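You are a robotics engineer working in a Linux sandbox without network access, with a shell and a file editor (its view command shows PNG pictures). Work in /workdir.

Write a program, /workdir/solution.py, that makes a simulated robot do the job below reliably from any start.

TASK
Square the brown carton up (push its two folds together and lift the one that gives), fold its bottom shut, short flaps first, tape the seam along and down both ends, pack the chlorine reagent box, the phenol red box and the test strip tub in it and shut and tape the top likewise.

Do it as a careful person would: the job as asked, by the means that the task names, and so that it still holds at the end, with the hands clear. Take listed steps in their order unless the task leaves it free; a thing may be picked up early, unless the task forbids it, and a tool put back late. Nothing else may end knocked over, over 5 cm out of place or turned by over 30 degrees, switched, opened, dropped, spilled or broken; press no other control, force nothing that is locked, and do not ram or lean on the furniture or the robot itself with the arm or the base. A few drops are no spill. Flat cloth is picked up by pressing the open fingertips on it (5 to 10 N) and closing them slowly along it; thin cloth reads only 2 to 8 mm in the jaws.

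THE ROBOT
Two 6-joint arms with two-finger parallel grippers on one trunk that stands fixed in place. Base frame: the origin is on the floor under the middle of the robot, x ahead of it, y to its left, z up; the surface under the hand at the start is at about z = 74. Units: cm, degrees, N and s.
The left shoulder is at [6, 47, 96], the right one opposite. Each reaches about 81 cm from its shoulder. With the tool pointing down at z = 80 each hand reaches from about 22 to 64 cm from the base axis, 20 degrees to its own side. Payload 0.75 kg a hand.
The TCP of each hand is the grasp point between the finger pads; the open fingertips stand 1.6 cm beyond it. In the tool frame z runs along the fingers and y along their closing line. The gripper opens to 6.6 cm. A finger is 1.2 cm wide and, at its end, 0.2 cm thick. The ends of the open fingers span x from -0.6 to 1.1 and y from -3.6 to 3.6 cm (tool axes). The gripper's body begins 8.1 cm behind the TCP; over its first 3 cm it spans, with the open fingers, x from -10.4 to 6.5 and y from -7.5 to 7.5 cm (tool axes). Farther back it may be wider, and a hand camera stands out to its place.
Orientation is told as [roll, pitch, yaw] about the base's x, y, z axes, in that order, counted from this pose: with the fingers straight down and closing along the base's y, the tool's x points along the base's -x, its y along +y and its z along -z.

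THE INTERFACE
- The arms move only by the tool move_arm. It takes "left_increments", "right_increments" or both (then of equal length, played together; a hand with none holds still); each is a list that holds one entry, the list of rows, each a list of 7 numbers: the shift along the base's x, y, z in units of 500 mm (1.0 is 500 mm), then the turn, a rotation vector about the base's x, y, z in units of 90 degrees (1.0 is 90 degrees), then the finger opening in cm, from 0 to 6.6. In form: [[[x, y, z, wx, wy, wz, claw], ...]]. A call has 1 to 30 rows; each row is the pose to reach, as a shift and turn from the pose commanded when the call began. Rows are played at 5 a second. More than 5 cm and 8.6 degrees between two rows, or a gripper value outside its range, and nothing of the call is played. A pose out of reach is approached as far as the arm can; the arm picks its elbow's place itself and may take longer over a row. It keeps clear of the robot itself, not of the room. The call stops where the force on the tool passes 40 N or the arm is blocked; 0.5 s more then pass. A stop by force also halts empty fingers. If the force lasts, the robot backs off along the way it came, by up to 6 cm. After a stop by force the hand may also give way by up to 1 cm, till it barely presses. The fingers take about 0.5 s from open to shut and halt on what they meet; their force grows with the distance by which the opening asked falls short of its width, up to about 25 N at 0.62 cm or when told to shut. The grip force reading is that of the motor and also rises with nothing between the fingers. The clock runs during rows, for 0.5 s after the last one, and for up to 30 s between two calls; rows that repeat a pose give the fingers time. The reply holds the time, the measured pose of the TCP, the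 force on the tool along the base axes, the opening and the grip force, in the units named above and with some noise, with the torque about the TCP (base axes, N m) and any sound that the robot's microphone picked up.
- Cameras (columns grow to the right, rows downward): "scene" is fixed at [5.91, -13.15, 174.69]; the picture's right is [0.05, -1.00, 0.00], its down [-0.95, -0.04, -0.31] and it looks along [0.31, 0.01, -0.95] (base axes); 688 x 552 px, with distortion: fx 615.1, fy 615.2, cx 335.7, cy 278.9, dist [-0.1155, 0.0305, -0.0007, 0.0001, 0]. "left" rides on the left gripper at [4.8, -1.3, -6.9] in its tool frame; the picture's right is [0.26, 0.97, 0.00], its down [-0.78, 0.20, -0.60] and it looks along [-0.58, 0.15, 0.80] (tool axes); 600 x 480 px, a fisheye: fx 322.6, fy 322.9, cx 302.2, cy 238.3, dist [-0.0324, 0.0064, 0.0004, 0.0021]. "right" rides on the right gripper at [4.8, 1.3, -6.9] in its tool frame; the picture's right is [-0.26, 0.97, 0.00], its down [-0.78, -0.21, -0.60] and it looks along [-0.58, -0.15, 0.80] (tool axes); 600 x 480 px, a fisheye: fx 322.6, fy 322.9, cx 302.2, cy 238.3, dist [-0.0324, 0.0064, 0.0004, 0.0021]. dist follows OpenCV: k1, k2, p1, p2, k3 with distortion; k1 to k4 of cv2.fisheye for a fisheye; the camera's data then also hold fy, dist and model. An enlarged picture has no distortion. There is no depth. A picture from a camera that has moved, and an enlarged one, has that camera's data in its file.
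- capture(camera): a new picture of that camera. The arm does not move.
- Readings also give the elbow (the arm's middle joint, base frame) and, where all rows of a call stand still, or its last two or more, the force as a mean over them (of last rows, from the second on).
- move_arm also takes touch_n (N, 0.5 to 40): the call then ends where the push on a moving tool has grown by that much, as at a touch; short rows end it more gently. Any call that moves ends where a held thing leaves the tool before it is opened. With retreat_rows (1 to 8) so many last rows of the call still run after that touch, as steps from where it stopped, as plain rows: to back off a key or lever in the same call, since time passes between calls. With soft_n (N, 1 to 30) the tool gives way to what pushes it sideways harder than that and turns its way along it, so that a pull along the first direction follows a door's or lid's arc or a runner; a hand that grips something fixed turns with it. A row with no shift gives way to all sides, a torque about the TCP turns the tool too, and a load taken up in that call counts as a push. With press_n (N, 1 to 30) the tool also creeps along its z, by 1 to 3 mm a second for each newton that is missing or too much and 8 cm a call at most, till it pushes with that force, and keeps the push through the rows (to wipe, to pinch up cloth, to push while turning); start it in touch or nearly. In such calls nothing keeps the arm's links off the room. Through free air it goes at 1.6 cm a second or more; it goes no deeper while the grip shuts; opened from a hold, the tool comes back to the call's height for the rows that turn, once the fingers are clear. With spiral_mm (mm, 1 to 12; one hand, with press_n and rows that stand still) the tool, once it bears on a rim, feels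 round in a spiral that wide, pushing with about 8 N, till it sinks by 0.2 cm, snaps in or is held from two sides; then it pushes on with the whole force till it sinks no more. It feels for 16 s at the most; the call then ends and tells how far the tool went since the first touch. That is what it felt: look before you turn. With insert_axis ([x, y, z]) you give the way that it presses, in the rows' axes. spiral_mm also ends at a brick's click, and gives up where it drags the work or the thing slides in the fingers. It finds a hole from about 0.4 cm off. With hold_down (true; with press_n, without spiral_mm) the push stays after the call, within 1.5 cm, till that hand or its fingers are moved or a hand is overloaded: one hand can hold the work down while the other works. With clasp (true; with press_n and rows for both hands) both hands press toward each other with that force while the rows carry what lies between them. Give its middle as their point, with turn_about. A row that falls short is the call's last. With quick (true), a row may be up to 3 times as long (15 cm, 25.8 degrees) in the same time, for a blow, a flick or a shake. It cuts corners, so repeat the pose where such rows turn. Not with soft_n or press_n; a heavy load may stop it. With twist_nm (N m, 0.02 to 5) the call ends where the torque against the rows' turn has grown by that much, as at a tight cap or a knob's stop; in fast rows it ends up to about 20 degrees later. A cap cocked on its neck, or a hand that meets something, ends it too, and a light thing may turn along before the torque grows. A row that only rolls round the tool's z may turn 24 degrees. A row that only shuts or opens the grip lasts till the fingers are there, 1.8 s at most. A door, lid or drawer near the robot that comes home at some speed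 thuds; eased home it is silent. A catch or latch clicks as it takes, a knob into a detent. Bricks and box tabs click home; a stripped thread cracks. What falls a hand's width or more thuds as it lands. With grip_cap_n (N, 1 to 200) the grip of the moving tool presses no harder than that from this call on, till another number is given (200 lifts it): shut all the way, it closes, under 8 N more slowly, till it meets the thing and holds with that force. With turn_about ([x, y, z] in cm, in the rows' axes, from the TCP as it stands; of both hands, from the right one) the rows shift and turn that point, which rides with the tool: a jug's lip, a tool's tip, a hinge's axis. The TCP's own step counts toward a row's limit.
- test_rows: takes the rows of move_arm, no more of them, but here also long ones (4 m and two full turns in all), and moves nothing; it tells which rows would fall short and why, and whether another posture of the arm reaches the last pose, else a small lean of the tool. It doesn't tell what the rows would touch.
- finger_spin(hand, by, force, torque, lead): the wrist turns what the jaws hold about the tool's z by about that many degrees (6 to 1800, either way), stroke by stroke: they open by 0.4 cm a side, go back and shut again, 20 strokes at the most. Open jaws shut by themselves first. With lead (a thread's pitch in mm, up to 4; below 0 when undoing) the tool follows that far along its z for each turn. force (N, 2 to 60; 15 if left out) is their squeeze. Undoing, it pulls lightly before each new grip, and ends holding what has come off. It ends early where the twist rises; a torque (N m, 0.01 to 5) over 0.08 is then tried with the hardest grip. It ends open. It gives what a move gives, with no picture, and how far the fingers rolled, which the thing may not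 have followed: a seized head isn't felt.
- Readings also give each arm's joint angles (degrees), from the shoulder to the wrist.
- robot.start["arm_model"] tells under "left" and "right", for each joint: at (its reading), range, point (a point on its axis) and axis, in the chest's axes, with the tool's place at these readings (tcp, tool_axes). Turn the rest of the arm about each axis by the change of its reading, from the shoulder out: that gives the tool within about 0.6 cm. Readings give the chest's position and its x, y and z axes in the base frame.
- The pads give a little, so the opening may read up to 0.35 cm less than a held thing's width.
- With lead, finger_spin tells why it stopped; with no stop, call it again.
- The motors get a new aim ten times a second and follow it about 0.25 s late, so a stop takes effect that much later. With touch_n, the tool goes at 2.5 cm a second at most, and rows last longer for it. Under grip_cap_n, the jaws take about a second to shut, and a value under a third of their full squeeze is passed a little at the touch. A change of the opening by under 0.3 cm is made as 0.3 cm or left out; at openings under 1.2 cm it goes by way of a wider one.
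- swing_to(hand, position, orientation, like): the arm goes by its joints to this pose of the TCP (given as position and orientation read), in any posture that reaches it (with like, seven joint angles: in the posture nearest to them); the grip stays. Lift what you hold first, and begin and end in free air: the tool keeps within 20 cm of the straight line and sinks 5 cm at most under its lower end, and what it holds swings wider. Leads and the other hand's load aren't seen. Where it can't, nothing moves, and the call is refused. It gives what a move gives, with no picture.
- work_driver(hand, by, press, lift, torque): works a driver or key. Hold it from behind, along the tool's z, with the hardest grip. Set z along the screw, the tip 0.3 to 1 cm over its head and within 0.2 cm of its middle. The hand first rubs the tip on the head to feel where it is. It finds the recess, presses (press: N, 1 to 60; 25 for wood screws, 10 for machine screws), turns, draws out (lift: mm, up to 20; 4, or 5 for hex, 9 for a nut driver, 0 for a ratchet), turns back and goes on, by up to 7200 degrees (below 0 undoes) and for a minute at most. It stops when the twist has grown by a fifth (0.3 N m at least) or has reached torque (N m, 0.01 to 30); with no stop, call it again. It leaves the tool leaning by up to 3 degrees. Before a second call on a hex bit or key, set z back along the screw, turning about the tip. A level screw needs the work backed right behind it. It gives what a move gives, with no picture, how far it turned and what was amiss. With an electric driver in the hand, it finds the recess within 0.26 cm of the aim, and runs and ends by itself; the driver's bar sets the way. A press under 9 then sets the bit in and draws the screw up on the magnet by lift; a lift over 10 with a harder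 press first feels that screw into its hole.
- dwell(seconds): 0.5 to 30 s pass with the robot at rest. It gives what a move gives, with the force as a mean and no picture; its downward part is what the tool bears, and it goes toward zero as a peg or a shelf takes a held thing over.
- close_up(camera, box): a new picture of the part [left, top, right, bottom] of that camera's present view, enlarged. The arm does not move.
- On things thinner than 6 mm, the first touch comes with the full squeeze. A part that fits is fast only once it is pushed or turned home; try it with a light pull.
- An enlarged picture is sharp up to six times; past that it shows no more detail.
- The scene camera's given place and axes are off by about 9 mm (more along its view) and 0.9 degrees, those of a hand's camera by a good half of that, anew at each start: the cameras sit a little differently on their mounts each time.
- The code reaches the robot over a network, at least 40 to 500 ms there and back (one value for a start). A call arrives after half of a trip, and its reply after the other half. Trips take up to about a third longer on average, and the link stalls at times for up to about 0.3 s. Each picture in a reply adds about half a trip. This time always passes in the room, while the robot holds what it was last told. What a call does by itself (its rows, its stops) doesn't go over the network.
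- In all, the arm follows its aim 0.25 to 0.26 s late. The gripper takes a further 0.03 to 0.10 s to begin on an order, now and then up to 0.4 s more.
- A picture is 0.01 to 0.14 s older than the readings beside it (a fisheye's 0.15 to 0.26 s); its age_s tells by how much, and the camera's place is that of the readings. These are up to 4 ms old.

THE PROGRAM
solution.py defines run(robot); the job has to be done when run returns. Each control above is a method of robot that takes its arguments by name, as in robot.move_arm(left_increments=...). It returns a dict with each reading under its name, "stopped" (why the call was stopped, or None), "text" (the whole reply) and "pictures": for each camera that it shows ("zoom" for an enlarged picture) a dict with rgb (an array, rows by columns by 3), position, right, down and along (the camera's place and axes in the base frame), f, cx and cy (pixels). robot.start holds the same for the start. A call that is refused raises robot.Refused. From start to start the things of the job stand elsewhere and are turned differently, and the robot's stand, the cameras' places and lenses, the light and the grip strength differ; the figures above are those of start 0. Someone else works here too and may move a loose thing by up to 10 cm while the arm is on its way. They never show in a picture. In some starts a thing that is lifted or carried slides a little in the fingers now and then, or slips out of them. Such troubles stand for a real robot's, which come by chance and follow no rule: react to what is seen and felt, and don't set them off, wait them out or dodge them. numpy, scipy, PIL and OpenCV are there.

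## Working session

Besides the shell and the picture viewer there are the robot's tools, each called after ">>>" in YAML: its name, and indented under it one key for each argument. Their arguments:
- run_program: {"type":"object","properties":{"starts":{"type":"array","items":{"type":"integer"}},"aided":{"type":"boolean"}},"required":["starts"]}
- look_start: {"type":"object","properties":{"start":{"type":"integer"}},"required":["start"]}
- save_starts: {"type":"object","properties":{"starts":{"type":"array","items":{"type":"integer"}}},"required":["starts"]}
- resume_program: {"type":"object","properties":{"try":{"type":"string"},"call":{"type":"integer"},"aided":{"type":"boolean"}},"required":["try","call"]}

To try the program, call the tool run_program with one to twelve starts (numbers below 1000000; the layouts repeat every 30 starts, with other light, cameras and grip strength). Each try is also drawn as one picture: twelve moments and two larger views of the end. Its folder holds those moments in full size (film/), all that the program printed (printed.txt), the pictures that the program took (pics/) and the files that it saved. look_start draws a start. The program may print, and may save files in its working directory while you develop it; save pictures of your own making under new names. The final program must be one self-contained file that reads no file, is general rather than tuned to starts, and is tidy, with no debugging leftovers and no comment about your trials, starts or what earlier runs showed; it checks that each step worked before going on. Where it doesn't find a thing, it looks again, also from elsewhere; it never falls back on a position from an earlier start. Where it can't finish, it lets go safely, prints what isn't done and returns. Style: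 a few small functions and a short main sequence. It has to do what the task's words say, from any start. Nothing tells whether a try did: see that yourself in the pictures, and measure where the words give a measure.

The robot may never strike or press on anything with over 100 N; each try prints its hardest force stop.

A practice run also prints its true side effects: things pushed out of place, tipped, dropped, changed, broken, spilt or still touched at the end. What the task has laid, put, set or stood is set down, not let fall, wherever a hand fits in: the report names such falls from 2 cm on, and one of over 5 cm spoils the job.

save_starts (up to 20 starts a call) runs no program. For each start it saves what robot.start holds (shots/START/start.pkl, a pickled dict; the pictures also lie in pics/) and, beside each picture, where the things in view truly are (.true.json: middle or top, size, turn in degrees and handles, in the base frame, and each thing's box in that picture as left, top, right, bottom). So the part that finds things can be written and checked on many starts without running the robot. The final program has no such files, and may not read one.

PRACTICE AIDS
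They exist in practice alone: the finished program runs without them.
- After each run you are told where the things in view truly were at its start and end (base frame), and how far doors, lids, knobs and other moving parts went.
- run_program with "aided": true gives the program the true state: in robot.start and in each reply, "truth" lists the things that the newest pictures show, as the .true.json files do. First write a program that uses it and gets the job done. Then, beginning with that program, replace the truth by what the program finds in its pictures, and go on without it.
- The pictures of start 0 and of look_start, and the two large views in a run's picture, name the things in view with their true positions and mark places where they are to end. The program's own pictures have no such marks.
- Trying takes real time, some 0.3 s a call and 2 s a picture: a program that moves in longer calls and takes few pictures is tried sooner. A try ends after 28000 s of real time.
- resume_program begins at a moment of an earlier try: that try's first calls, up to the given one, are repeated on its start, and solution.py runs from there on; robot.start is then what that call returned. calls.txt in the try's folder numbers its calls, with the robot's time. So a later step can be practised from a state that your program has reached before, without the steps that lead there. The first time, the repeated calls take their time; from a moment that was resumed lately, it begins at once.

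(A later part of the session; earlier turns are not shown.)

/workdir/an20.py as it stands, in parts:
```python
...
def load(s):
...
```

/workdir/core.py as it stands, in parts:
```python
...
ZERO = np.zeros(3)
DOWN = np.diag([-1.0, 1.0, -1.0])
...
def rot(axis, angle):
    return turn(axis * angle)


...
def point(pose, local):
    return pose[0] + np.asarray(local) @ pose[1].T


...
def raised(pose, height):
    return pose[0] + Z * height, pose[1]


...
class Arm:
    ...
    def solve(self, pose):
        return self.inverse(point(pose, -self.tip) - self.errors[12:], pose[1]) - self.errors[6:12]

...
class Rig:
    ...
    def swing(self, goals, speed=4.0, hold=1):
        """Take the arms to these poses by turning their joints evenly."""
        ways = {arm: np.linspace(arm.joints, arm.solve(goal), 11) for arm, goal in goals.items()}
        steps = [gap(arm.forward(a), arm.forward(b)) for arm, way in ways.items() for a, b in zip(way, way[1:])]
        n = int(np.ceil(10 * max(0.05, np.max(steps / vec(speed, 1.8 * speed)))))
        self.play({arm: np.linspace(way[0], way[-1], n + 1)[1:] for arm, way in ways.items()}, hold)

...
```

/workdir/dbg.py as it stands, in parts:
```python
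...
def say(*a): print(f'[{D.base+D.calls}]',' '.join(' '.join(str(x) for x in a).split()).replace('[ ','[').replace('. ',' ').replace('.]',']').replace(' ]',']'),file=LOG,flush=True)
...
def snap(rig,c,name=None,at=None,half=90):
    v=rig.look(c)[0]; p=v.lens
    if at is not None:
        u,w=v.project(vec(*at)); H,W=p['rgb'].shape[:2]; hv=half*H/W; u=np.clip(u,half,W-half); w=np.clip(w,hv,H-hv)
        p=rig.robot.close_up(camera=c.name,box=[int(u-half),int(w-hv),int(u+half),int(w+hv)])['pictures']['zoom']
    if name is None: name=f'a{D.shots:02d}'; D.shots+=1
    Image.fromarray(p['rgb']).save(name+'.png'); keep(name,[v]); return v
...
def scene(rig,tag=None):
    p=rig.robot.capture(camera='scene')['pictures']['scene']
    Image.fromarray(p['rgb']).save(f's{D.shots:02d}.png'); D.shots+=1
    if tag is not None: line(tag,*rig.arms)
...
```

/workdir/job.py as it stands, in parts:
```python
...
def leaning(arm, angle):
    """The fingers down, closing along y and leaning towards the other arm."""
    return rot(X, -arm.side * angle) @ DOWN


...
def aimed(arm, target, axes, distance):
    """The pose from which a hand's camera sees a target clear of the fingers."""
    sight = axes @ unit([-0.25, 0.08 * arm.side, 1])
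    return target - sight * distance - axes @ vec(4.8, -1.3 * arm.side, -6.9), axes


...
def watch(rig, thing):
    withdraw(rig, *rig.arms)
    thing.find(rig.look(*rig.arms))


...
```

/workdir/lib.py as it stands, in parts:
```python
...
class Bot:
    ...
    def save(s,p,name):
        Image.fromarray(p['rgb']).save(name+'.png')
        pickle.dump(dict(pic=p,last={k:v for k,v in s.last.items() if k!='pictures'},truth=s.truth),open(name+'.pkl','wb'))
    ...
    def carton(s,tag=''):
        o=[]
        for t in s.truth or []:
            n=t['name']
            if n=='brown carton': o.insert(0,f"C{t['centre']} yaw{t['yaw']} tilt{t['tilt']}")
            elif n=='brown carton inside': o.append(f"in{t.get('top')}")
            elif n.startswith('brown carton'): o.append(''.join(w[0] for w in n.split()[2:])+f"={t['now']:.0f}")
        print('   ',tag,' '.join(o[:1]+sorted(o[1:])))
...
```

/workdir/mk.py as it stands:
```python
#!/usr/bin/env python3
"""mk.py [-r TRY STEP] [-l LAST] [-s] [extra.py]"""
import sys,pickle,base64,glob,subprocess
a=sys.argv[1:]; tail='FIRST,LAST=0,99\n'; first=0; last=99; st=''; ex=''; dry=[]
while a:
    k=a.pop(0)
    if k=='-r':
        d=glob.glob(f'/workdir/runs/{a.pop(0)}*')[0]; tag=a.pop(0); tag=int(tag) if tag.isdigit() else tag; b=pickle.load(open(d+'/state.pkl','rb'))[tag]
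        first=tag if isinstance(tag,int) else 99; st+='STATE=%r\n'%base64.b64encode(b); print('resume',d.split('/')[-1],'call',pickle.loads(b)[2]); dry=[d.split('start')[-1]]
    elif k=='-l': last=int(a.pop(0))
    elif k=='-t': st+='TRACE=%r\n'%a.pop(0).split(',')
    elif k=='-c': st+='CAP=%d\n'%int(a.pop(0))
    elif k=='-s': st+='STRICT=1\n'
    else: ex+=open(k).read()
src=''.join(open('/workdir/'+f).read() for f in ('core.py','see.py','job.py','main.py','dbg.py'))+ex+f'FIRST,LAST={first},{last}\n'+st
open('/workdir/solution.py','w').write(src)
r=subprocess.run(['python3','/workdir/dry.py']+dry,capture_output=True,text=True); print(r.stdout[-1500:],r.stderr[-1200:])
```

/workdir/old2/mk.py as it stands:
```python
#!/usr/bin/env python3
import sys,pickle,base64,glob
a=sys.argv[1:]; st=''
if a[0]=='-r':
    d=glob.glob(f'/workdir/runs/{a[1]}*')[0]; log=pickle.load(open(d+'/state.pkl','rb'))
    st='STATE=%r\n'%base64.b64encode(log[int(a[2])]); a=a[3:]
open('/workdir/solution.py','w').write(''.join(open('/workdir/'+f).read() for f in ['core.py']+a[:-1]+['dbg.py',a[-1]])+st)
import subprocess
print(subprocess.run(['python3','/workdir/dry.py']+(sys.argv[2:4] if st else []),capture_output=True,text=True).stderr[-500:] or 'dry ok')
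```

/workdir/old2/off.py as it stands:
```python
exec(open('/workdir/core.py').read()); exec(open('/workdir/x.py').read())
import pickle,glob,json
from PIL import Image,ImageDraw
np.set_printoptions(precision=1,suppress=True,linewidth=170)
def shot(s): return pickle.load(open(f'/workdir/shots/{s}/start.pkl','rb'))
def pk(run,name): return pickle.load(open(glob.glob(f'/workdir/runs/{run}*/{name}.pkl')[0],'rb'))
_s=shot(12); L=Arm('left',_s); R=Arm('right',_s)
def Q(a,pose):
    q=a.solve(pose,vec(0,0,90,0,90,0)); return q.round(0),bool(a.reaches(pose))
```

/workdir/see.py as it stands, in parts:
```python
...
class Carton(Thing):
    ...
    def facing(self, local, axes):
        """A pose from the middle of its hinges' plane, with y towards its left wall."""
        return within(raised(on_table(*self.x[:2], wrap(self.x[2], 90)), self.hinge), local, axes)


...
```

>>> resume_program:
  try: "093_start12"
  call: 380
  aided: true

```text
start 12: the program ran to its end; ended at 1110 s after 151 calls; force stops 0; side effects: none; picture: runs/095_start12/film.png
truly, at the start (base frame, cm): brown carton middle [36.0, -4.1, 74.2], turned -78.0 degrees; chlorine reagent box middle [42.6, 20.5, 75.7], turned -34.0 degrees; brown carton inside top [31.6, -5.0, 81.8], turned -78.0 degrees; phenol red box middle [31.6, 26.9, 75.5], turned 141.0 degrees; test strip tub middle [55.7, 16.3, 76.2], turned -112.0 degrees; brown carton left bottom flap middle [26.9, -2.5, 74.8], turned to 0.0 degrees (shut 90.0, open 0.0); brown carton left top flap middle [43.5, 1.1, 74.8], turned to 0.0 degrees (shut 90.0, open 0.0); brown carton front bottom flap middle [27.3, -6.0, 74.2], turned to 0.0 degrees (shut 90.0, open 0.0); brown carton left wall middle [35.2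, -0.7, 74.8], turned to 2.0 degrees (shut 90.0, open 0.0); brown carton back bottom flap middle [30.5, -20.6, 75.1], turned to 0.0 degrees (shut 90.0, open 0.0); brown carton back wall middle [39.2, -18.7, 75.1], turned to 178.0 degrees (shut 90.0, open 0.0); brown carton front top flap middle [44.7, -2.2, 74.2], turned to 0.0 degrees (shut 90.0, open 0.0); brown carton back top flap middle [47.9, -16.8, 75.1], turned to 0.0 degrees (shut 90.0, open 0.0)
truly, at the end (base frame, cm): brown carton middle [39.9, 0.5, 79.2], turned -14.0 degrees; chlorine reagent box middle [35.3, -5.8, 76.3], turned -103.0 degrees; brown carton inside top [38.0, -6.9, 74.8], turned -14.0 degrees; phenol red box middle [45.8, -7.3, 76.2], turned 74.0 degrees; test strip tub middle [40.7, -5.3, 76.8], turned -37.0 degrees; brown carton back top flap middle [36.6, -11.7, 87.0], turned to 44.8 degrees (shut 90.0, open 0.0); brown carton back wall middle [36.0, -14.3, 79.3], turned to 89.3 degrees (shut 90.0, open 0.0); brown carton right top flap middle [45.1, -8.6, 84.1], turned to 87.2 degrees (shut 90.0, open 0.0); brown carton left top flap middle [30.8, -5.2, 84.1], turned to 87.6 degrees (shut 90.0, open 0.0); brown carton front top flap middle [39.3, -2.0, 87.1], turned to 43.2 degrees (shut 90.0, open 0.0); brown carton left wall middle [27.1, -4.2, 79.2], turned to 90.7 degrees (shut 90.0, open 0.0); brown carton back bottom flap middle [36.9, -10.6, 74.2], turned to 90.0 degrees (shut 90.0, open 0.0); blue tape gun middle [39.5, -50.7, 76.9], turned 4.0 degrees; brown carton right bottom flap middle [45.1, -8.6, 74.5], turned to 89.7 degrees (shut 90.0, open 0.0)
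truly, parts that move: brown carton left bottom flap turns from 90 (shut) to 0 (open) degrees: 0 at the start, 0 to 90 on the way, 89.7 at the end; brown carton left top flap turns from 90 (shut) to 0 (open) degrees: 0 at the start, 0 to 145 on the way, 87.6 at the end; brown carton front bottom flap turns from 90 (shut) to 0 (open) degrees: 0 at the start, 0 to 90.3 on the way, 90 at the end; brown carton left wall turns from 90 (shut) to 0 (open) degrees: 2 at the start, 2 to 90.8 on the way, 90.7 at the end; brown carton back bottom flap turns from 90 (shut) to 0 (open) degrees: 0 at the start, 0 to 90 on the way, 90 at the end; brown carton back wall turns from 90 (shut) to 0 (open) degrees: 178 at the start, 89.2 to 178 on the way, 89.3 at the end; brown carton front top flap turns from 90 (shut) to 0 (open) degrees: 0 at the start, -0.5 to 74.8 on the way, 43.2 at the end; brown carton back top flap turns from 90 (shut) to 0 (open) degrees: 0 at the start, -0.9 to 85.1 on the way, 44.8 at the end
```

```bash
cd /workdir; grep -v 'find [pct][he][els]\|shift(arm\|swing({\|inside(0, 9.5\|clench' runs/095*/log.txt | sed 's/ [blfr]b=9[01]//g' | cut -c1-210; ./ms 095 'a0*' 3 - 420
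```

```text
[380] == 9 pack the phenol red box t=775
[384] find carton lr [36 -1.8 -91 2.1 2.3 1.1 4.5] err [-0.7 -0 -1] s0.96 moved 1.1 W=91 bt=1
[406] go(arm, *[inside(along| [-3.2 -2.5 4.4] e[-0.2 0 -0.1] F[1 -2 3] w4.29 C[0.7 0 1] ph[-3.2 -1.6 2.8]y-1t0 W=91 bt=1
[408] go(arm, inside(station| [0.1 -3.1 21.8] e[0.1 0.2 0.1] F[1 -1 -5] w5.4 C[0.7 0 1] ph[-2.9 -1.6 2.2]y-2t7 W=91 bt=1
[410] == 10 pack the chlorine reagent box t=838
[414] find carton lr [35.9 -1.8 -90.9 2.1 2.3 1.3 4.9] err [-0.8 -0 -0.9] s0.96 moved 0.0 W=91 bt=1
[438] go(arm, *[inside(along| [2.8 -2.2 4.2] e[-0.2 0.3 -0.3] F[-4 5 3] w4.71 C[0.8 0 0.9] ch[2.7 -0.4 2.5]y-2t1 ph[-7.5 -1.6 2.3]y-2t0 W=91 bt=1
[440] go(arm, inside(station| [-0.2 -3.3 21.9] e[-0.2 -0 0.1] F[-1 -2 -5] w5.81 C[0.8 0 0.9] ch[2.5 -0.4 2.4]y-2t6 ph[-7.5 -1.6 2.3]y-2t0 W=91 bt=1
[442] == 11 pack the test strip tub t=904
[446] find carton lr [35.9 -1.8 -91.2 2.2 2.5 1.5 4.7] err [-0.8 -0 -1.2] s0.96 moved 0.0 W=91 bt=1
[466] go(arm, *[inside(along| [-2 -2.5 5.6] e[-0.1 -0 0] F[-6 8 3] w4.9 C[0.8 0 1.2] ch[2.8 -0.4 2.4]y1t5 ph[-7.5 -1.6 2.3]y-2t0 te[-2.1 -2.2 3.2]y67t0 W=91 bt=1
[468] go(arm, inside(station| [0.1 -3.4 22] e[0.1 -0.1 0.3] F[4 -6 -3] w5.81 C[0.8 0 1.2] ch[2.8 -0.4 2.4]y1t7 ph[-7.5 -1.6 2.3]y-2t0 te[-2.3 -2.2 2.9]y67t6 W=91 bt=1
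[470] == 12 fold the short top flaps t=955
[474] find carton lr [36 -1.8 -91.1 2.3 2.1 1.5 4.8] err [-0.7 -0 -1.1] s0.96 moved 0.0 W=91 bt=1
[478] fold_s:el(rig, carton, AC| L[-7.59 -0.08 17.83] e[0.1 -0.1 0] F[2 -2 3] w5.0 C [-0 0.7 1.1] z79.2 t90 W=91 bt=1
[479] fold_s:el(rig, carton, AC| L[-7.61 -0.12 16.39] e[0.1 -0.1 0.1] F[1 -2 4] w5.0 C [-0 0.7 1.1] z79.2 t90 W=91 bt=1
[480] fold_s:el(rig, carton, AC| L[-7.67 -0.2 16.03] e[0 -0.2 -0.3] F[-2 2 1] w0.29 C [-0.2 0.7 0.9] z79.3 t90 W=91
[481] fold_s:el(rig, carton, AC| L[-1.69 -4.98 16.1] e[0.1 -0.3 -0.2] F[-3 4 1] w0.27 C [-2 3.4 -89.9] z79.2 t90 W=91
[482] fold_s:el(rig, carton, AC| L[-1.82 -4.88 15.93] e[-0.1 -0.2 -0.4] F[0 2 2] w5.0 C [-2 3.4 -89.9] z79.2 t90 W=91
[486] find carton lr [38.7 0.1 -1.3 2.7 2.5 1 5.9] err [-0.7 -0.1 -0.2] s0.94 moved 0.3 W=91
[489] stayed True 0.62 [0.2 0.2 0.3 0 0.1 -0.1 0]
[490] fold_s:r(rig, carton, {ar| L[-0.05 13.67 15.7] e[-0.1 -0 0.1] F[1 -2 2] w0.0 R[-0.07 -13.47 14.99] e[-0.1 0.2 -0.6] F[1 0 3] w0.0 C [0.7 0.1 0.2] z79.2 t90 W=91
[493] fold_s:both(finger, [*arc| L[-0.4 8.15 6.31] e[-0.4 -1.2 1] F[8 -13 0] w0.0 R[-0.29 -7.64 6.4] e[-0.3 1.7 1.1] F[8 14 3] w0.0 C [1.2 0.3 0.3] z79.3 t90 W=91 lt=145 rt=144
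[495] fold_s:both(finger, [(3.5| L[0.15 11.21 20.18] e[0.2 0 0.1] F[1 -2 -6] w0.0 R[0.19 -11.06 19.61] e[0.2 0.1 -0.5] F[1 1 -5] w0.0 C [1.1 0 0.2] z79.2 t90 W=91 lt=88 rt=87
[499] find carton lr [39.2 0 -1.1 88 88 0.8 2.3] err [-0.6 -0 -0.1] s0.72 moved 0.5 W=91 lt=88 rt=87
[499] == 13 fold the long top flaps t=1031
[503] find carton lr [39.1 -0 -1 88 88 0.7 0.8] err [-0.7 -0.1 0] s0.76 moved 0.1 W=91 lt=88 rt=87
[507] fold_l:el(rig, carton, AL| R[-7.9 0.07 17.85] e[-0.2 0.1 0] F[0 0 4] w4.96 C [0.7 0.1 -0] z79.2 t90 W=91 lt=88 rt=87
[510] fold_l:el(rig, carton, AL| R[-7.6 0.01 16.4] e[0.1 0 0.1] F[-0 1 3] w4.96 C [0.7 0.1 -0] z79.2 t90 W=91 lt=88 rt=87
[511] fold_l:el(rig, carton, AL| R[-7.75 0.01 16.1] e[-0.1 0 -0.2] F[2 3 6] w0.27 C [0.7 0.1 0.3] z79.3 t90 W=91 lt=88 rt=87
[512] fold_l:el(rig, carton, AL| R[-3.59 -14.65 16.46] e[0.1 -0.1 0.2] F[-1 0 4] w0.27 C [-1.7 -7.2 80.2] z79.2 t89 W=91 bt=-1 lt=88 rt=87
[513] fold_l:el(rig, carton, AL| R[-3.63 -14.68 16.28] e[0 -0.1 -0] F[-4 -2 0] w5.0 C [-1.7 -7.3 80.2] z79.2 t90 W=91 bt=-1 lt=87 rt=87
[517] find carton lr [36.7 -7.4 77.7 88 88 0.8 0.8] err [-0.6 -0.1 -1.5] s0.78 moved 0.5 W=91 bt=-1 lt=87 rt=87
[521] fold_l:r(rig, carton, {ar| L[10.16 0.07 15.02] e[-0.2 0.1 -0.2] F[1 -2 3] R[-10.46 0.11 17.21] e[-0.1 0.1 0.4] F[2 -1 4] C [0.3 -0.6 1.5] z79.2 t90 W=91 bt=-1 lt=87 rt=87
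[525] fold_l:both(finger, [star| L[3.79 -1.66 12.1] e[0.6 -1.7 1.2] F[5 -2 9] R[-2.78 -0.49 11.69] e[0.1 -0.5 0.8] F[7 5 1] C [0.9 -1.3 -2] z79.2 t90 W=91 bt=77 ft=68 lt=89 rt=89
[527] fold_l:both(finger, [(pla| L[11.88 -0.21 19.46] e[0 -0.2 -0.2] F[9 -6 -3] R[-11.87 -0.01 19.81] e[-0 -0 0.1] F[6 3 -4] C [0.8 -1.2 -1.7] z79.2 t90 W=91 bt=45 ft=43 lt=88 rt=87
[531] find carton lr [37.1 -6.9 75.6 88 88 46.6 47.3] err [-0.8 0 -0.5] s0.84 moved 0.8 W=91 bt=45 ft=43 lt=88 rt=87
[531] == 14 tape the top t=1110
3
```

View /workdir/v/m.jpg

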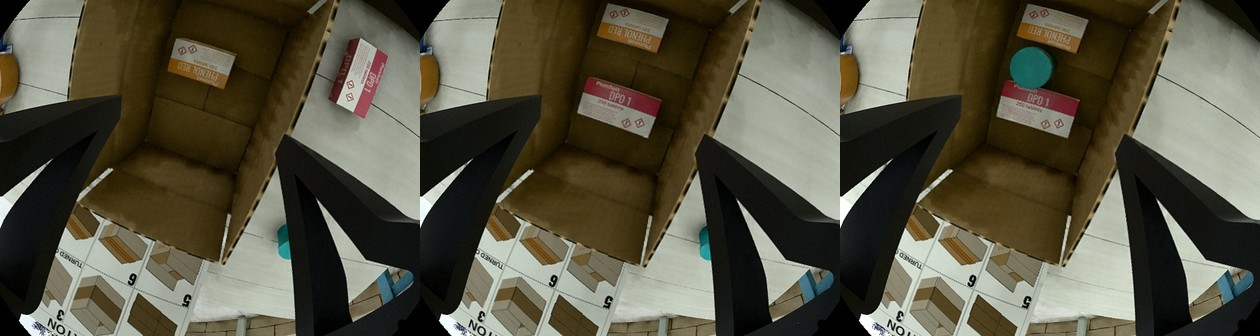

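```bash
cd /workdir; cat > x2.py <<'E'
def extra(rig,carton,items,gun):
    watch(rig,carton); L,R=rig.arms; M=carton.facing(ZERO,np.eye(3))[0]
    for a,t,fw,inw in ((L,M+(-11,0,-3),55,25),(L,M,10,15)):
        P=aimed(a,t,rot(Y,-fw)@leaning(a,inw),26); rig.swing({a:P},hold=2); snap(rig,a)
    P=aimed(L,M+(11,0,-3),rot(Z,-125)@rot(Y,-55)@DOWN,22); rig.swing({L:raised(P,8)}); rig.swing({L:P},hold=2); snap(rig,L); scene(rig)
E
python3 mk.py -r 095 14 -s -c 120 x1.py x2.py
```

```text
resume 095_start12 call 531
12
 dry
 ['[582] == end t=0']
 [568] RANGE right [79 14 136 174 66 -49] ['tape_seam', 'go', 'move', 'pl']
 [569] RANGE right [80 16 136 174 68 -50] ['tape_end', 'go', 'move', 'pl']
 [570] RANGE right [80 22 136 174 74 -52] ['tape', 'tape_end', 'move', 'pl']
 [572] RANGE right [79 28 135 173 80 -53] ['tape', 'tape_end', 'move', 'pl']
 [573] RANGE right [80 23 135 175 76 -49] ['tape', 'go', 'move', 'pl']
 
```

>>> resume_program:
  try: "095_start12"
  call: 531
  aided: true

```text
start 12: the program ran to its end; ended at 1293 s after 81 calls; force stops 0; side effects: none; picture: runs/096_start12/film.png
truly, at the start (base frame, cm): brown carton middle [36.0, -4.1, 74.2], turned -78.0 degrees; chlorine reagent box middle [42.6, 20.5, 75.7], turned -34.0 degrees; brown carton inside top [31.6, -5.0, 81.8], turned -78.0 degrees; phenol red box middle [31.6, 26.9, 75.5], turned 141.0 degrees; test strip tub middle [55.7, 16.3, 76.2], turned -112.0 degrees; brown carton left bottom flap middle [26.9, -2.5, 74.8], turned to 0.0 degrees (shut 90.0, open 0.0); brown carton left top flap middle [43.5, 1.1, 74.8], turned to 0.0 degrees (shut 90.0, open 0.0); brown carton front bottom flap middle [27.3, -6.0, 74.2], turned to 0.0 degrees (shut 90.0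, open 0.0); brown carton left wall middle [35.2, -0.7, 74.8], turned to 2.0 degrees (shut 90.0, open 0.0); brown carton back bottom flap middle [30.5, -20.6, 75.1], turned to 0.0 degrees (shut 90.0, open 0.0); brown carton back wall middle [39.2, -18.7, 75.1], turned to 178.0 degrees (shut 90.0, open 0.0); brown carton front top flap middle [44.7, -2.2, 74.2], turned to 0.0 degrees (shut 90.0, open 0.0); brown carton back top flap middle [47.9, -16.8, 75.1], turned to 0.0 degrees (shut 90.0, open 0.0)
truly, at the end (base frame, cm): brown carton middle [39.6, 0.9, 79.2], turned -14.0 degrees; brown carton front top flap middle [38.7, -2.8, 84.3], turned to 90.1 degrees (shut 90.0, open 0.0); brown carton right top flap middle [44.9, -8.3, 83.9], turned to 90.0 degrees (shut 90.0, open 0.0); brown carton right wall middle [48.6, -9.2, 79.2], turned to 90.7 degrees (shut 90.0, open 0.0); brown carton back top flap middle [36.7, -10.3, 84.3], turned to 90.3 degrees (shut 90.0, open 0.0); brown carton front bottom flap middle [38.7, -2.8, 74.2], turned to 90.0 degrees (shut 90.0, open 0.0); brown carton left top flap middle [30.6, -4.9, 83.9], turned to 90.0 degrees (shut 90.0, open 0.0); brown carton back wall middle [35.8, -14.0, 79.2], turned to 89.3 degrees (shut 90.0, open 0.0); brown carton left wall middle [26.9, -4.0, 79.2], turned to 90.7 degrees (shut 90.0, open 0.0); leaflet middle [71.4, -14.1, 87.3], turned -91.0 degrees; blue tape gun middle [39.5, -50.8, 76.9], turned 5.0 degrees
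truly, parts that move: brown carton left bottom flap turns from 90 (shut) to 0 (open) degrees: 0 at the start, 0 to 89.9 on the way, 89.7 at the end; brown carton left top flap turns from 90 (shut) to 0 (open) degrees: 0 at the start, 0 to 145 on the way, 90 at the end; brown carton front bottom flap turns from 90 (shut) to 0 (open) degrees: 0 at the start, 0 to 90.2 on the way, 90 at the end; brown carton left wall turns from 90 (shut) to 0 (open) degrees: 2 at the start, 2 to 90.8 on the way, 90.7 at the end; brown carton back bottom flap turns from 90 (shut) to 0 (open) degrees: 0 at the start, 0 to 90 on the way, 90 at the end; brown carton back wall turns from 90 (shut) to 0 (open) degrees: 178 at the start, 89.2 to 178 on the way, 89.3 at the end; brown carton front top flap turns from 90 (shut) to 0 (open) degrees: 0 at the start, -0.5 to 90.3 on the way, 90.1 at the end; brown carton back top flap turns from 90 (shut) to 0 (open) degrees: 0 at the start, -0.9 to 90.3 on the way, 90.3 at the end
```

```bash
cd /workdir; sed 's/ [blfr]b=9[01]//g' runs/096*/log.txt | cut -c1-190; ./ms 096 '[as]0*' 4 - 400
```

```text
[531] == 14 tape the top t=1110
[533] find tape g r [38.6 -50.9 5.4] err [-0.9 -0.2 1.4] s0.71 moved 0.3
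[541] find tape g rrrr [38.5 -50.7 2.9] err [-1 -0 -1.1] s0.65 moved 0.2
[543] find tape g r [38.5 -50.8 5.6] err [-1 -0.1 1.6] s0.66 moved 0.0
[570] go(right, wall(1, *start),| [13.8 -0 -4.9] e[0.1 -0 0.1] T-0.06 F9 C[0 -0.1 0.2] p-16 k2 [-0.3 -0.2 -0] ro [13.5 -0.2 -5.1] w2.17
[571] move({right: [wall(-depth,| [11.4 -0.3 -5.4] e[0.3 -0.3 -0.4] T-0.68 F19 C[-0 -0 -0.1] p-14 k-4 [-0.4 -0.2 -0.1] ro [12.8 -0.2 -6] w2.24 ['rip']
[572] go(right, wall(-depth, *fi| [10.8 -0.2 -0.4] e[-0.2 -0.2 -0.4] T-0.64 F19 C[-0 -0 -0.1] p-13 k-5 [-0.5 -0.2 -0.1] ro [12.7 0.4 -0.9] w2.26 ['snap, rip, rip']
[573] move({right: [wall(0.3, *f| [13.1 -0.1 0.1] e[0.1 -0.1 0.1] T0.04 F10 C[-0.1 -0 -0] p-13 k-0 [-0.6 -0.2 -0] ro [13.4 0.5 -0.4] w2.17
[574] go(right, seam(12.8, 2.4, | [10.3 0.1 3] e[0.1 0.1 -0.3] T0.03 F15 C[-0.1 -0 -0] p-12 k-0 [-0.5 -0.1 -0] ro [10.7 1 2.5] w2.17
[578] go(right, seam(1, top), sp| [1.6 -0.1 2.1] e[0.6 -0.1 -0] T-0.17 F7 C[-0.1 -0 -0] p-13 k-0 [-0.4 -0.1 -0] ro [1.9 0.5 1.7] w2.17 ['rip', 'rip, rip, rip']
[581] go(right, seam(-10.8, top)| [-10.2 -0 2] e[0.6 -0 -0.1] T-0.13 F7 C[-0.1 -0 -0] p-13 k0 [-0.3 -0.1 0] ro [-10.1 0.5 1.7] w2.17 ['rip, rip, rip']
[586] go(right, seam(-11, top + | [-11 -0 2.3] e[-0 -0 -0.4] T0.06 F13 C[-0.1 0 0.2] p-13 k0 [-0.3 -0.1 -0] ro [-11 0.5 2] w2.17
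[586] RANGE right [79 16 136 174 69 -49] ['tape_seam', 'go', 'move', 'pl']
[587] go(right, seam(-11.5, top | [-13.5 0.2 2.2] e[-0.2 0.2 0.1] T0.34 F3 C[-0.1 0 0.2] p-13 k1 [-0.3 -0.1 -0] ro [-13.4 0.9 2] w2.17
[587] RANGE right [80 18 136 174 71 -50] ['tape_end', 'go', 'move', 'pl']
[588] go(right, wall(1, *start),| [-13.8 -0 -1.7] e[-0.1 -0 -0.1] T0.37 F5 C[-0.1 0 0.2] p-14 k0 [-0.3 -0 -0.1] ro [-13.6 0.3 -1.9] w2.17
[588] RANGE right [80 24 135 174 76 -53] ['tape', 'tape_end', 'move', 'pl']
[589] move({right: [wall(-depth,| [-12.3 0.2 -1.3] e[-0.2 0.2 0.2] T0.75 F13 C[-0 0 0.3] p-16 k4 [-0.3 0.1 -0.1] ro [-13 -0.2 -2.4] w2.2 ['rip']
[590] go(right, wall(-depth, *fi| [-12.1 0.1 -4.4] e[-0 0.1 0.1] T0.75 F7 C[-0 0 0.3] p-15 k4 [-0.2 0.1 -0.1] ro [-12.8 -0.1 -5.4] w2.22 ['rip, snap, rip']
[590] RANGE right [79 30 134 173 82 -53] ['tape', 'tape_end', 'move', 'pl']
[591] move({right: [wall(0.3, *f| [-13 0.1 -4.4] e[0 0.1 0.1] T0.24 F4 C[-0 0 0.3] p-14 k4 [-0.2 0.1 -0.1] ro [-13.7 0.2 -5.5] w2.22
[591] RANGE right [79 26 135 174 79 -51] ['tape', 'go', 'move', 'pl']
[600] == end t=1268
[604] find carton lr [37 -6.6 75.1 88 88 91.8 91.6] err [-0.8 -0 -1.4] s0.92 moved 0.3 W=91 bt=90 ft=90 lt=90 rt=90
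[608] RANGE left [36 58 22 42 93 -51] ['run', 'extra', 'swing', 'pl']
[609] RANGE left [28 71 11 55 98 -89] ['run', 'extra', 'swing', 'pl']
[610] TEXT ['left hand out of reach, approached as far as the arm can: row 2 (row 2: joint 2 at its end (1 is at the shoulder); short by 3.7 cm and 0.0 degrees)']
4
```

View /workdir/v/m.jpg

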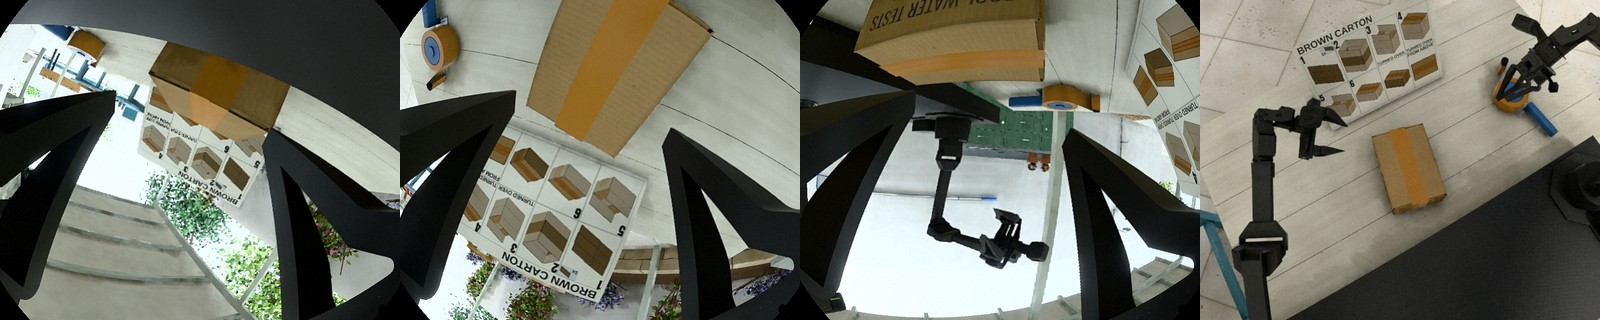

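```bash
cd /workdir; python3 - <<'E'
from PIL import Image
import glob
d=glob.glob('runs/096*')[0]
a=Image.open(d+'/a00.png').crop((200,50,460,230)).rotate(180).resize((780,540),Image.LANCZOS)
b=Image.open(d+'/a02.png').crop((60,0,400,170)).rotate(180).resize((780,390),Image.LANCZOS)
W=Image.new('RGB',(1560,540)); W.paste(a,(0,0)); W.paste(b,(780,0)); W=W.point(lambda v:255*(v/255)**0.7); W.save('v/m.jpg',quality=90)
E
```

```text
(no output)
```

View /workdir/v/m.jpg

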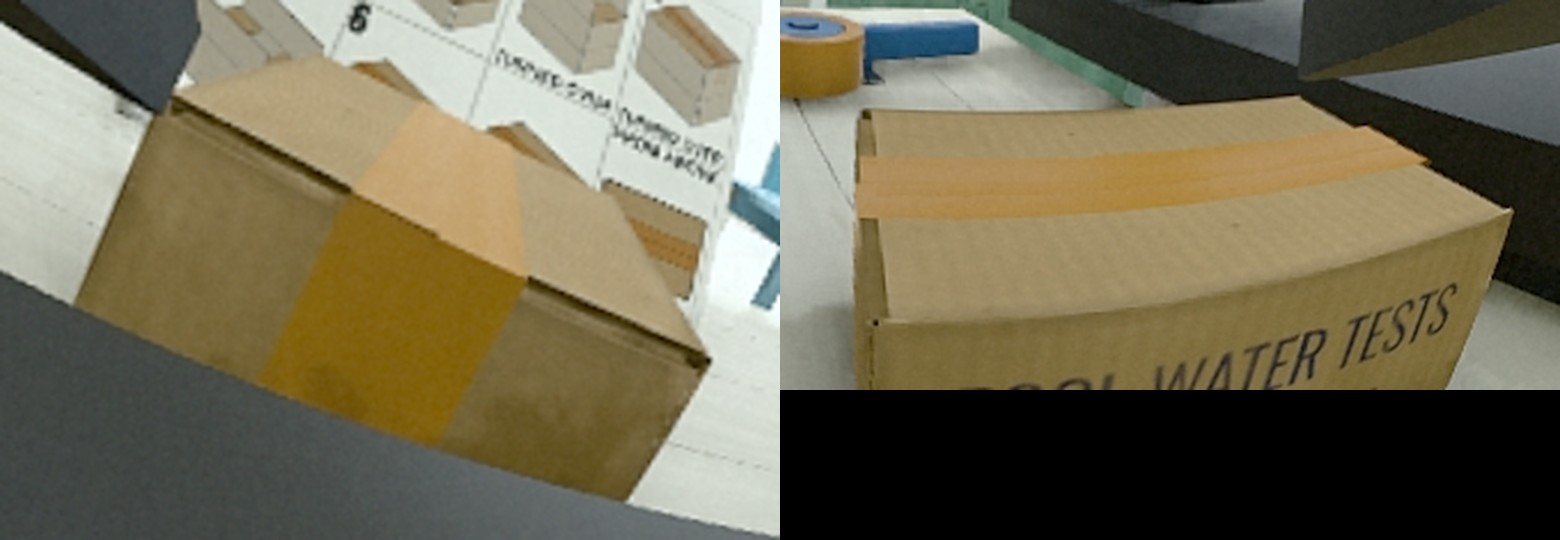

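```bash
cd /workdir; cat > x2.py <<'E'
def extra(rig,carton,items,gun):
    watch(rig,carton); L,R=rig.arms; F=carton.facing(ZERO,np.eye(3))
    t=point(F,(11.3,0,-5)); P=aimed(R,t,rot(Z,25)@leaning(R,62),22); say(P[0],R.solve(P)); rig.swing({R:raised(P,8)}); rig.swing({R:P},hold=2); snap(rig,R); snap(rig,R,at=t,half=110)
    rig.swing({R:raised(P,8)}); watch(rig,carton)
    t=point(F,(-11.3,0,-5)); P=aimed(L,t,rot(Z,20)@leaning(L,55),24); say(P[0],L.solve(P)); rig.swing({L:raised(P,8)}); rig.swing({L:P},hold=2); snap(rig,L); snap(rig,L,at=t,half=110)
E
python3 mk.py -r 096 15 -s -c 40 x2.py
```

```text
resume 096_start12 call 600
12
 dry
 ['[600] == end t=0']
 [603] CLEAR right ['extra', 'swing', 'play'] [52.9 -21.2 86.6] 82.9 48.5 69.0
 [607] RANGE left [66 -10 133 146 3 -60] ['<module>', 'run', 'extra', 'swing']
 [608] RANGE left [70 -5 137 161 4 -73] ['<module>', 'run', 'extra', 'swing']
 
```

>>> resume_program:
  try: "096_start12"
  call: 600
  aided: true

```text
start 12: the program ran to its end; ended at 1295 s after 19 calls; force stops 0; side effects: none; picture: runs/097_start12/film.png
truly, at the start (base frame, cm): brown carton middle [36.0, -4.1, 74.2], turned -78.0 degrees; chlorine reagent box middle [42.6, 20.5, 75.7], turned -34.0 degrees; brown carton inside top [31.6, -5.0, 81.8], turned -78.0 degrees; phenol red box middle [31.6, 26.9, 75.5], turned 141.0 degrees; test strip tub middle [55.7, 16.3, 76.2], turned -112.0 degrees; brown carton left bottom flap middle [26.9, -2.5, 74.8], turned to 0.0 degrees (shut 90.0, open 0.0); brown carton left top flap middle [43.5, 1.1, 74.8], turned to 0.0 degrees (shut 90.0, open 0.0); brown carton front bottom flap middle [27.3, -6.0, 74.2], turned to 0.0 degrees (shut 90.0, open 0.0); brown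 carton left wall middle [35.2, -0.7, 74.8], turned to 2.0 degrees (shut 90.0, open 0.0); brown carton back bottom flap middle [30.5, -20.6, 75.1], turned to 0.0 degrees (shut 90.0, open 0.0); brown carton back wall middle [39.2, -18.7, 75.1], turned to 178.0 degrees (shut 90.0, open 0.0); brown carton front top flap middle [44.7, -2.2, 74.2], turned to 0.0 degrees (shut 90.0, open 0.0); brown carton back top flap middle [47.9, -16.8, 75.1], turned to 0.0 degrees (shut 90.0, open 0.0)
truly, at the end (base frame, cm): brown carton middle [39.6, 0.9, 79.2], turned -14.0 degrees; chlorine reagent box middle [35.1, -5.5, 76.3], turned -103.0 degrees; brown carton left wall middle [26.9, -4.0, 79.2], turned to 90.7 degrees (shut 90.0, open 0.0); brown carton left top flap middle [30.6, -4.9, 83.9], turned to 90.0 degrees (shut 90.0, open 0.0); brown carton front top flap middle [38.7, -2.8, 84.3], turned to 90.1 degrees (shut 90.0, open 0.0); brown carton left bottom flap middle [30.6, -4.9, 74.5], turned to 89.7 degrees (shut 90.0, open 0.0); brown carton back top flap middle [36.7, -10.3, 84.3], turned to 90.3 degrees (shut 90.0, open 0.0); brown carton back wall middle [35.8, -14.0, 79.2], turned to 89.3 degrees (shut 90.0, open 0.0); brown carton right top flap middle [44.9, -8.3, 83.9], turned to 90.0 degrees (shut 90.0, open 0.0); brown carton right wall middle [48.6, -9.2, 79.2], turned to 90.7 degrees (shut 90.0, open 0.0); blue tape gun middle [39.5, -50.8, 76.9], turned 5.0 degrees
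truly, parts that move: brown carton left bottom flap turns from 90 (shut) to 0 (open) degrees: 0 at the start, 0 to 89.7 on the way, 89.7 at the end; brown carton left top flap turns from 90 (shut) to 0 (open) degrees: 0 at the start, 0 to 90 on the way, 90 at the end; brown carton front bottom flap turns from 90 (shut) to 0 (open) degrees: 0 at the start, 0 to 0 on the way, 0 at the end; brown carton left wall turns from 90 (shut) to 0 (open) degrees: 2 at the start, 2 to 90.7 on the way, 90.7 at the end; brown carton back bottom flap turns from 90 (shut) to 0 (open) degrees: 0 at the start, 0 to 90 on the way, 90 at the end; brown carton back wall turns from 90 (shut) to 0 (open) degrees: 178 at the start, 89.3 to 178 on the way, 89.3 at the end; brown carton front top flap turns from 90 (shut) to 0 (open) degrees: 0 at the start, 0 to 90.3 on the way, 90.1 at the end; brown carton back top flap turns from 90 (shut) to 0 (open) degrees: 0 at the start, 0 to 90.3 on the way, 90.3 at the end
```

```bash
cd /workdir; cut -c1-120 runs/097*/log.txt; ./ms 097 'a0[13]' 2 - 640
```

```text
[600] == end t=1268
[604] find carton lr [37 -6.7 75.2 88 88 92.5 91.4] err [-0.8 -0.1 -1.3] s0.89 moved 0.2 W=91 bb=90 bt=90 fb=90 ft=90 lb
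[604] [52.72 -21.13 86.61] [9.49 55.29 59.02 60.79 89.66 -25.56]
[614] find carton lr [37 -6.8 76 88 88 96 92] err [-0.7 -0.2 -0.5] s0.84 moved 0.1 W=91 bb=90 bt=90 fb=90 ft=90 lb=90 lt
[614] [20.65 8.1 89.31] [69.8 3.56 141.38 178.45 17.07 -90.65]
[614] RANGE left [66 -10 134 153 3 -67] ['<module>', 'run', 'extra', 'swing']
[615] RANGE left [70 -5 138 166 4 -78] ['<module>', 'run', 'extra', 'swing']
2
```

View /workdir/v/m.jpg

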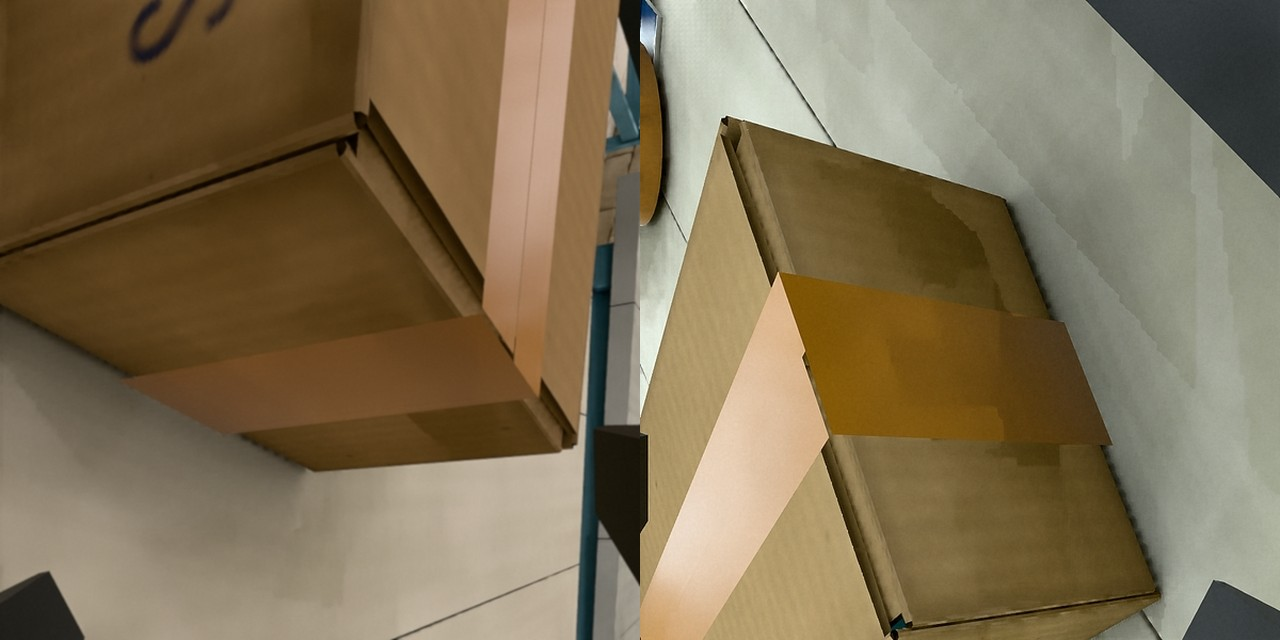

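```bash
cd /workdir; cat an25.py; ls runs/071_start28/ | head -20; head -5 runs/071_start28/log.txt | cut -c1-200; python3 - <<'E'
import json
L=json.load(open('/workdir/v/layouts.json'))
import numpy as np
for n in L['0']:
    a=np.array([L[k][n] for k in L]); print(n,a.min(0),a.max(0))
print(L['28'])
E
grep -h '^\[.*== ' runs/071_start28/log.txt runs/076*/log.txt | head; grep 'both(finger, \[star\|both(finger, \[(pla' runs/076*/log.txt runs/082*/log.txt | cut -c1-220
```

```text
from off import *
import sys
AE=vec(*[0.35]*6,.6,.6,.6,2,2,2,.5,.5,.5); rng=np.random.default_rng(0)
for run in ('070_start28','069_start28','070_start5','070_start12'):
    V,d=views_of(run,'calib'); t=d['known']['brown carton']; arms={v.arm.name:v.arm for v in V}
    def shape(x):
        arms['left'].errors,arms['right'].errors=np.split(x[3:],2); return lying_shape([*x[:3],2])
    T=vec(*t['centre'][:2],t['yaw']+90); G=rng.normal(0,1,(5,3))*(4,4,6)
    for reaches in ((40,30,20,12,8,5,3,3),(50,40,30,30,20,20,12,12,8,8,5,3,3)):
        t0=time.time(); print(run,[round(float(fit(V,Model(shape,(CARD,),0),np.r_[T+g,np.zeros(30)],np.r_[5,5,8,AE,AE],reaches)[1]),2) for g in G],round(time.time()-t0))
calib.pkl
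calls.txt
film
film.png
log.txt
pics
printed.txt
solution.py
state.pkl
[0] == 0 find the carton t=0
[52] calib 0.12 21 L [-0.2 0.2 -0 -0.1 -0.4 0 -0.1 -0.2 -0 3.2 2.5 -1 0.1 -0.1 0.2] R [0.2 0 0.2 -0 0.1 -0.1 0.1 -0.3 -0.4 -3.1 -0.9 -4 -0.1 0.2 0]
[52] TROUBLE the pictures of the carton do not agree ['calibrate']
[52] L[29.7 51.9 104.2] e[-0.3 -0.1 0.2] F[2 1 0] R[29.9 -52.1 104.4] e[-0.1 -0.1 0.4] F[-0 -0 -5] C[34.4, -10.8, 74.2] y-56 t0 W=2
carton [ 30.9 -28.6 -21. ] [46.4 -4.1 34. ]
tape gun [ 31.4 -67.2 -30.1] [ 58.8 -42.9  38.5]
chlorine reagent box [  28.    -7.2 -179. ] [ 55.   29.5 173. ]
phenol red box [  26.1   -0.4 -176. ] [ 58.3  33.8 179. ]
test strip tub [  30.7   -8.5 -175. ] [ 61.1  36.5 131. ]
{'carton': [34.4, -10.8, 34.0], 'tape gun': [48.3, -48.0, -10.9], 'chlorine reagent box': [28.3, 16.6, -123.0], 'phenol red box': [39.0, 33.8, 96.0], 'test strip tub': [50.1, 11.0, -36.0]}
[0] == 0 find the carton t=0
[224] == 4 stand the carton bottom up t=412
[242] == 5 fold the short bottom flaps t=442
[260] == 6 fold the long bottom flaps t=495
[293] == end t=577
runs/076_start12/log.txt:[287] fold_l:both(finger, [star| L[-3.53 1.26 19.37] e[-0.4 1.3 1.3] F[5 -1 10] R[2.9 0.96 19.02] e[0.1 1 0.9] F[9 4 2] C [-0.5 1.3 -0.7] z86.6 t90 W=87 bb=78 bt=2 fb=69 lb=89 rb=89
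runs/076_start12/log.txt:[289] fold_l:both(finger, [(pla| L[-11.89 0.12 26.89] e[-0 0.1 -0] F[8 -6 -1] R[11.7 0.2 26.7] e[-0.1 0.2 -0.2] F[8 5 -2] C [-0.4 0.7 -0.9] z86.6 t90 W=88 bb=44 bt=2 fb=43 lb=88 rb=88
```

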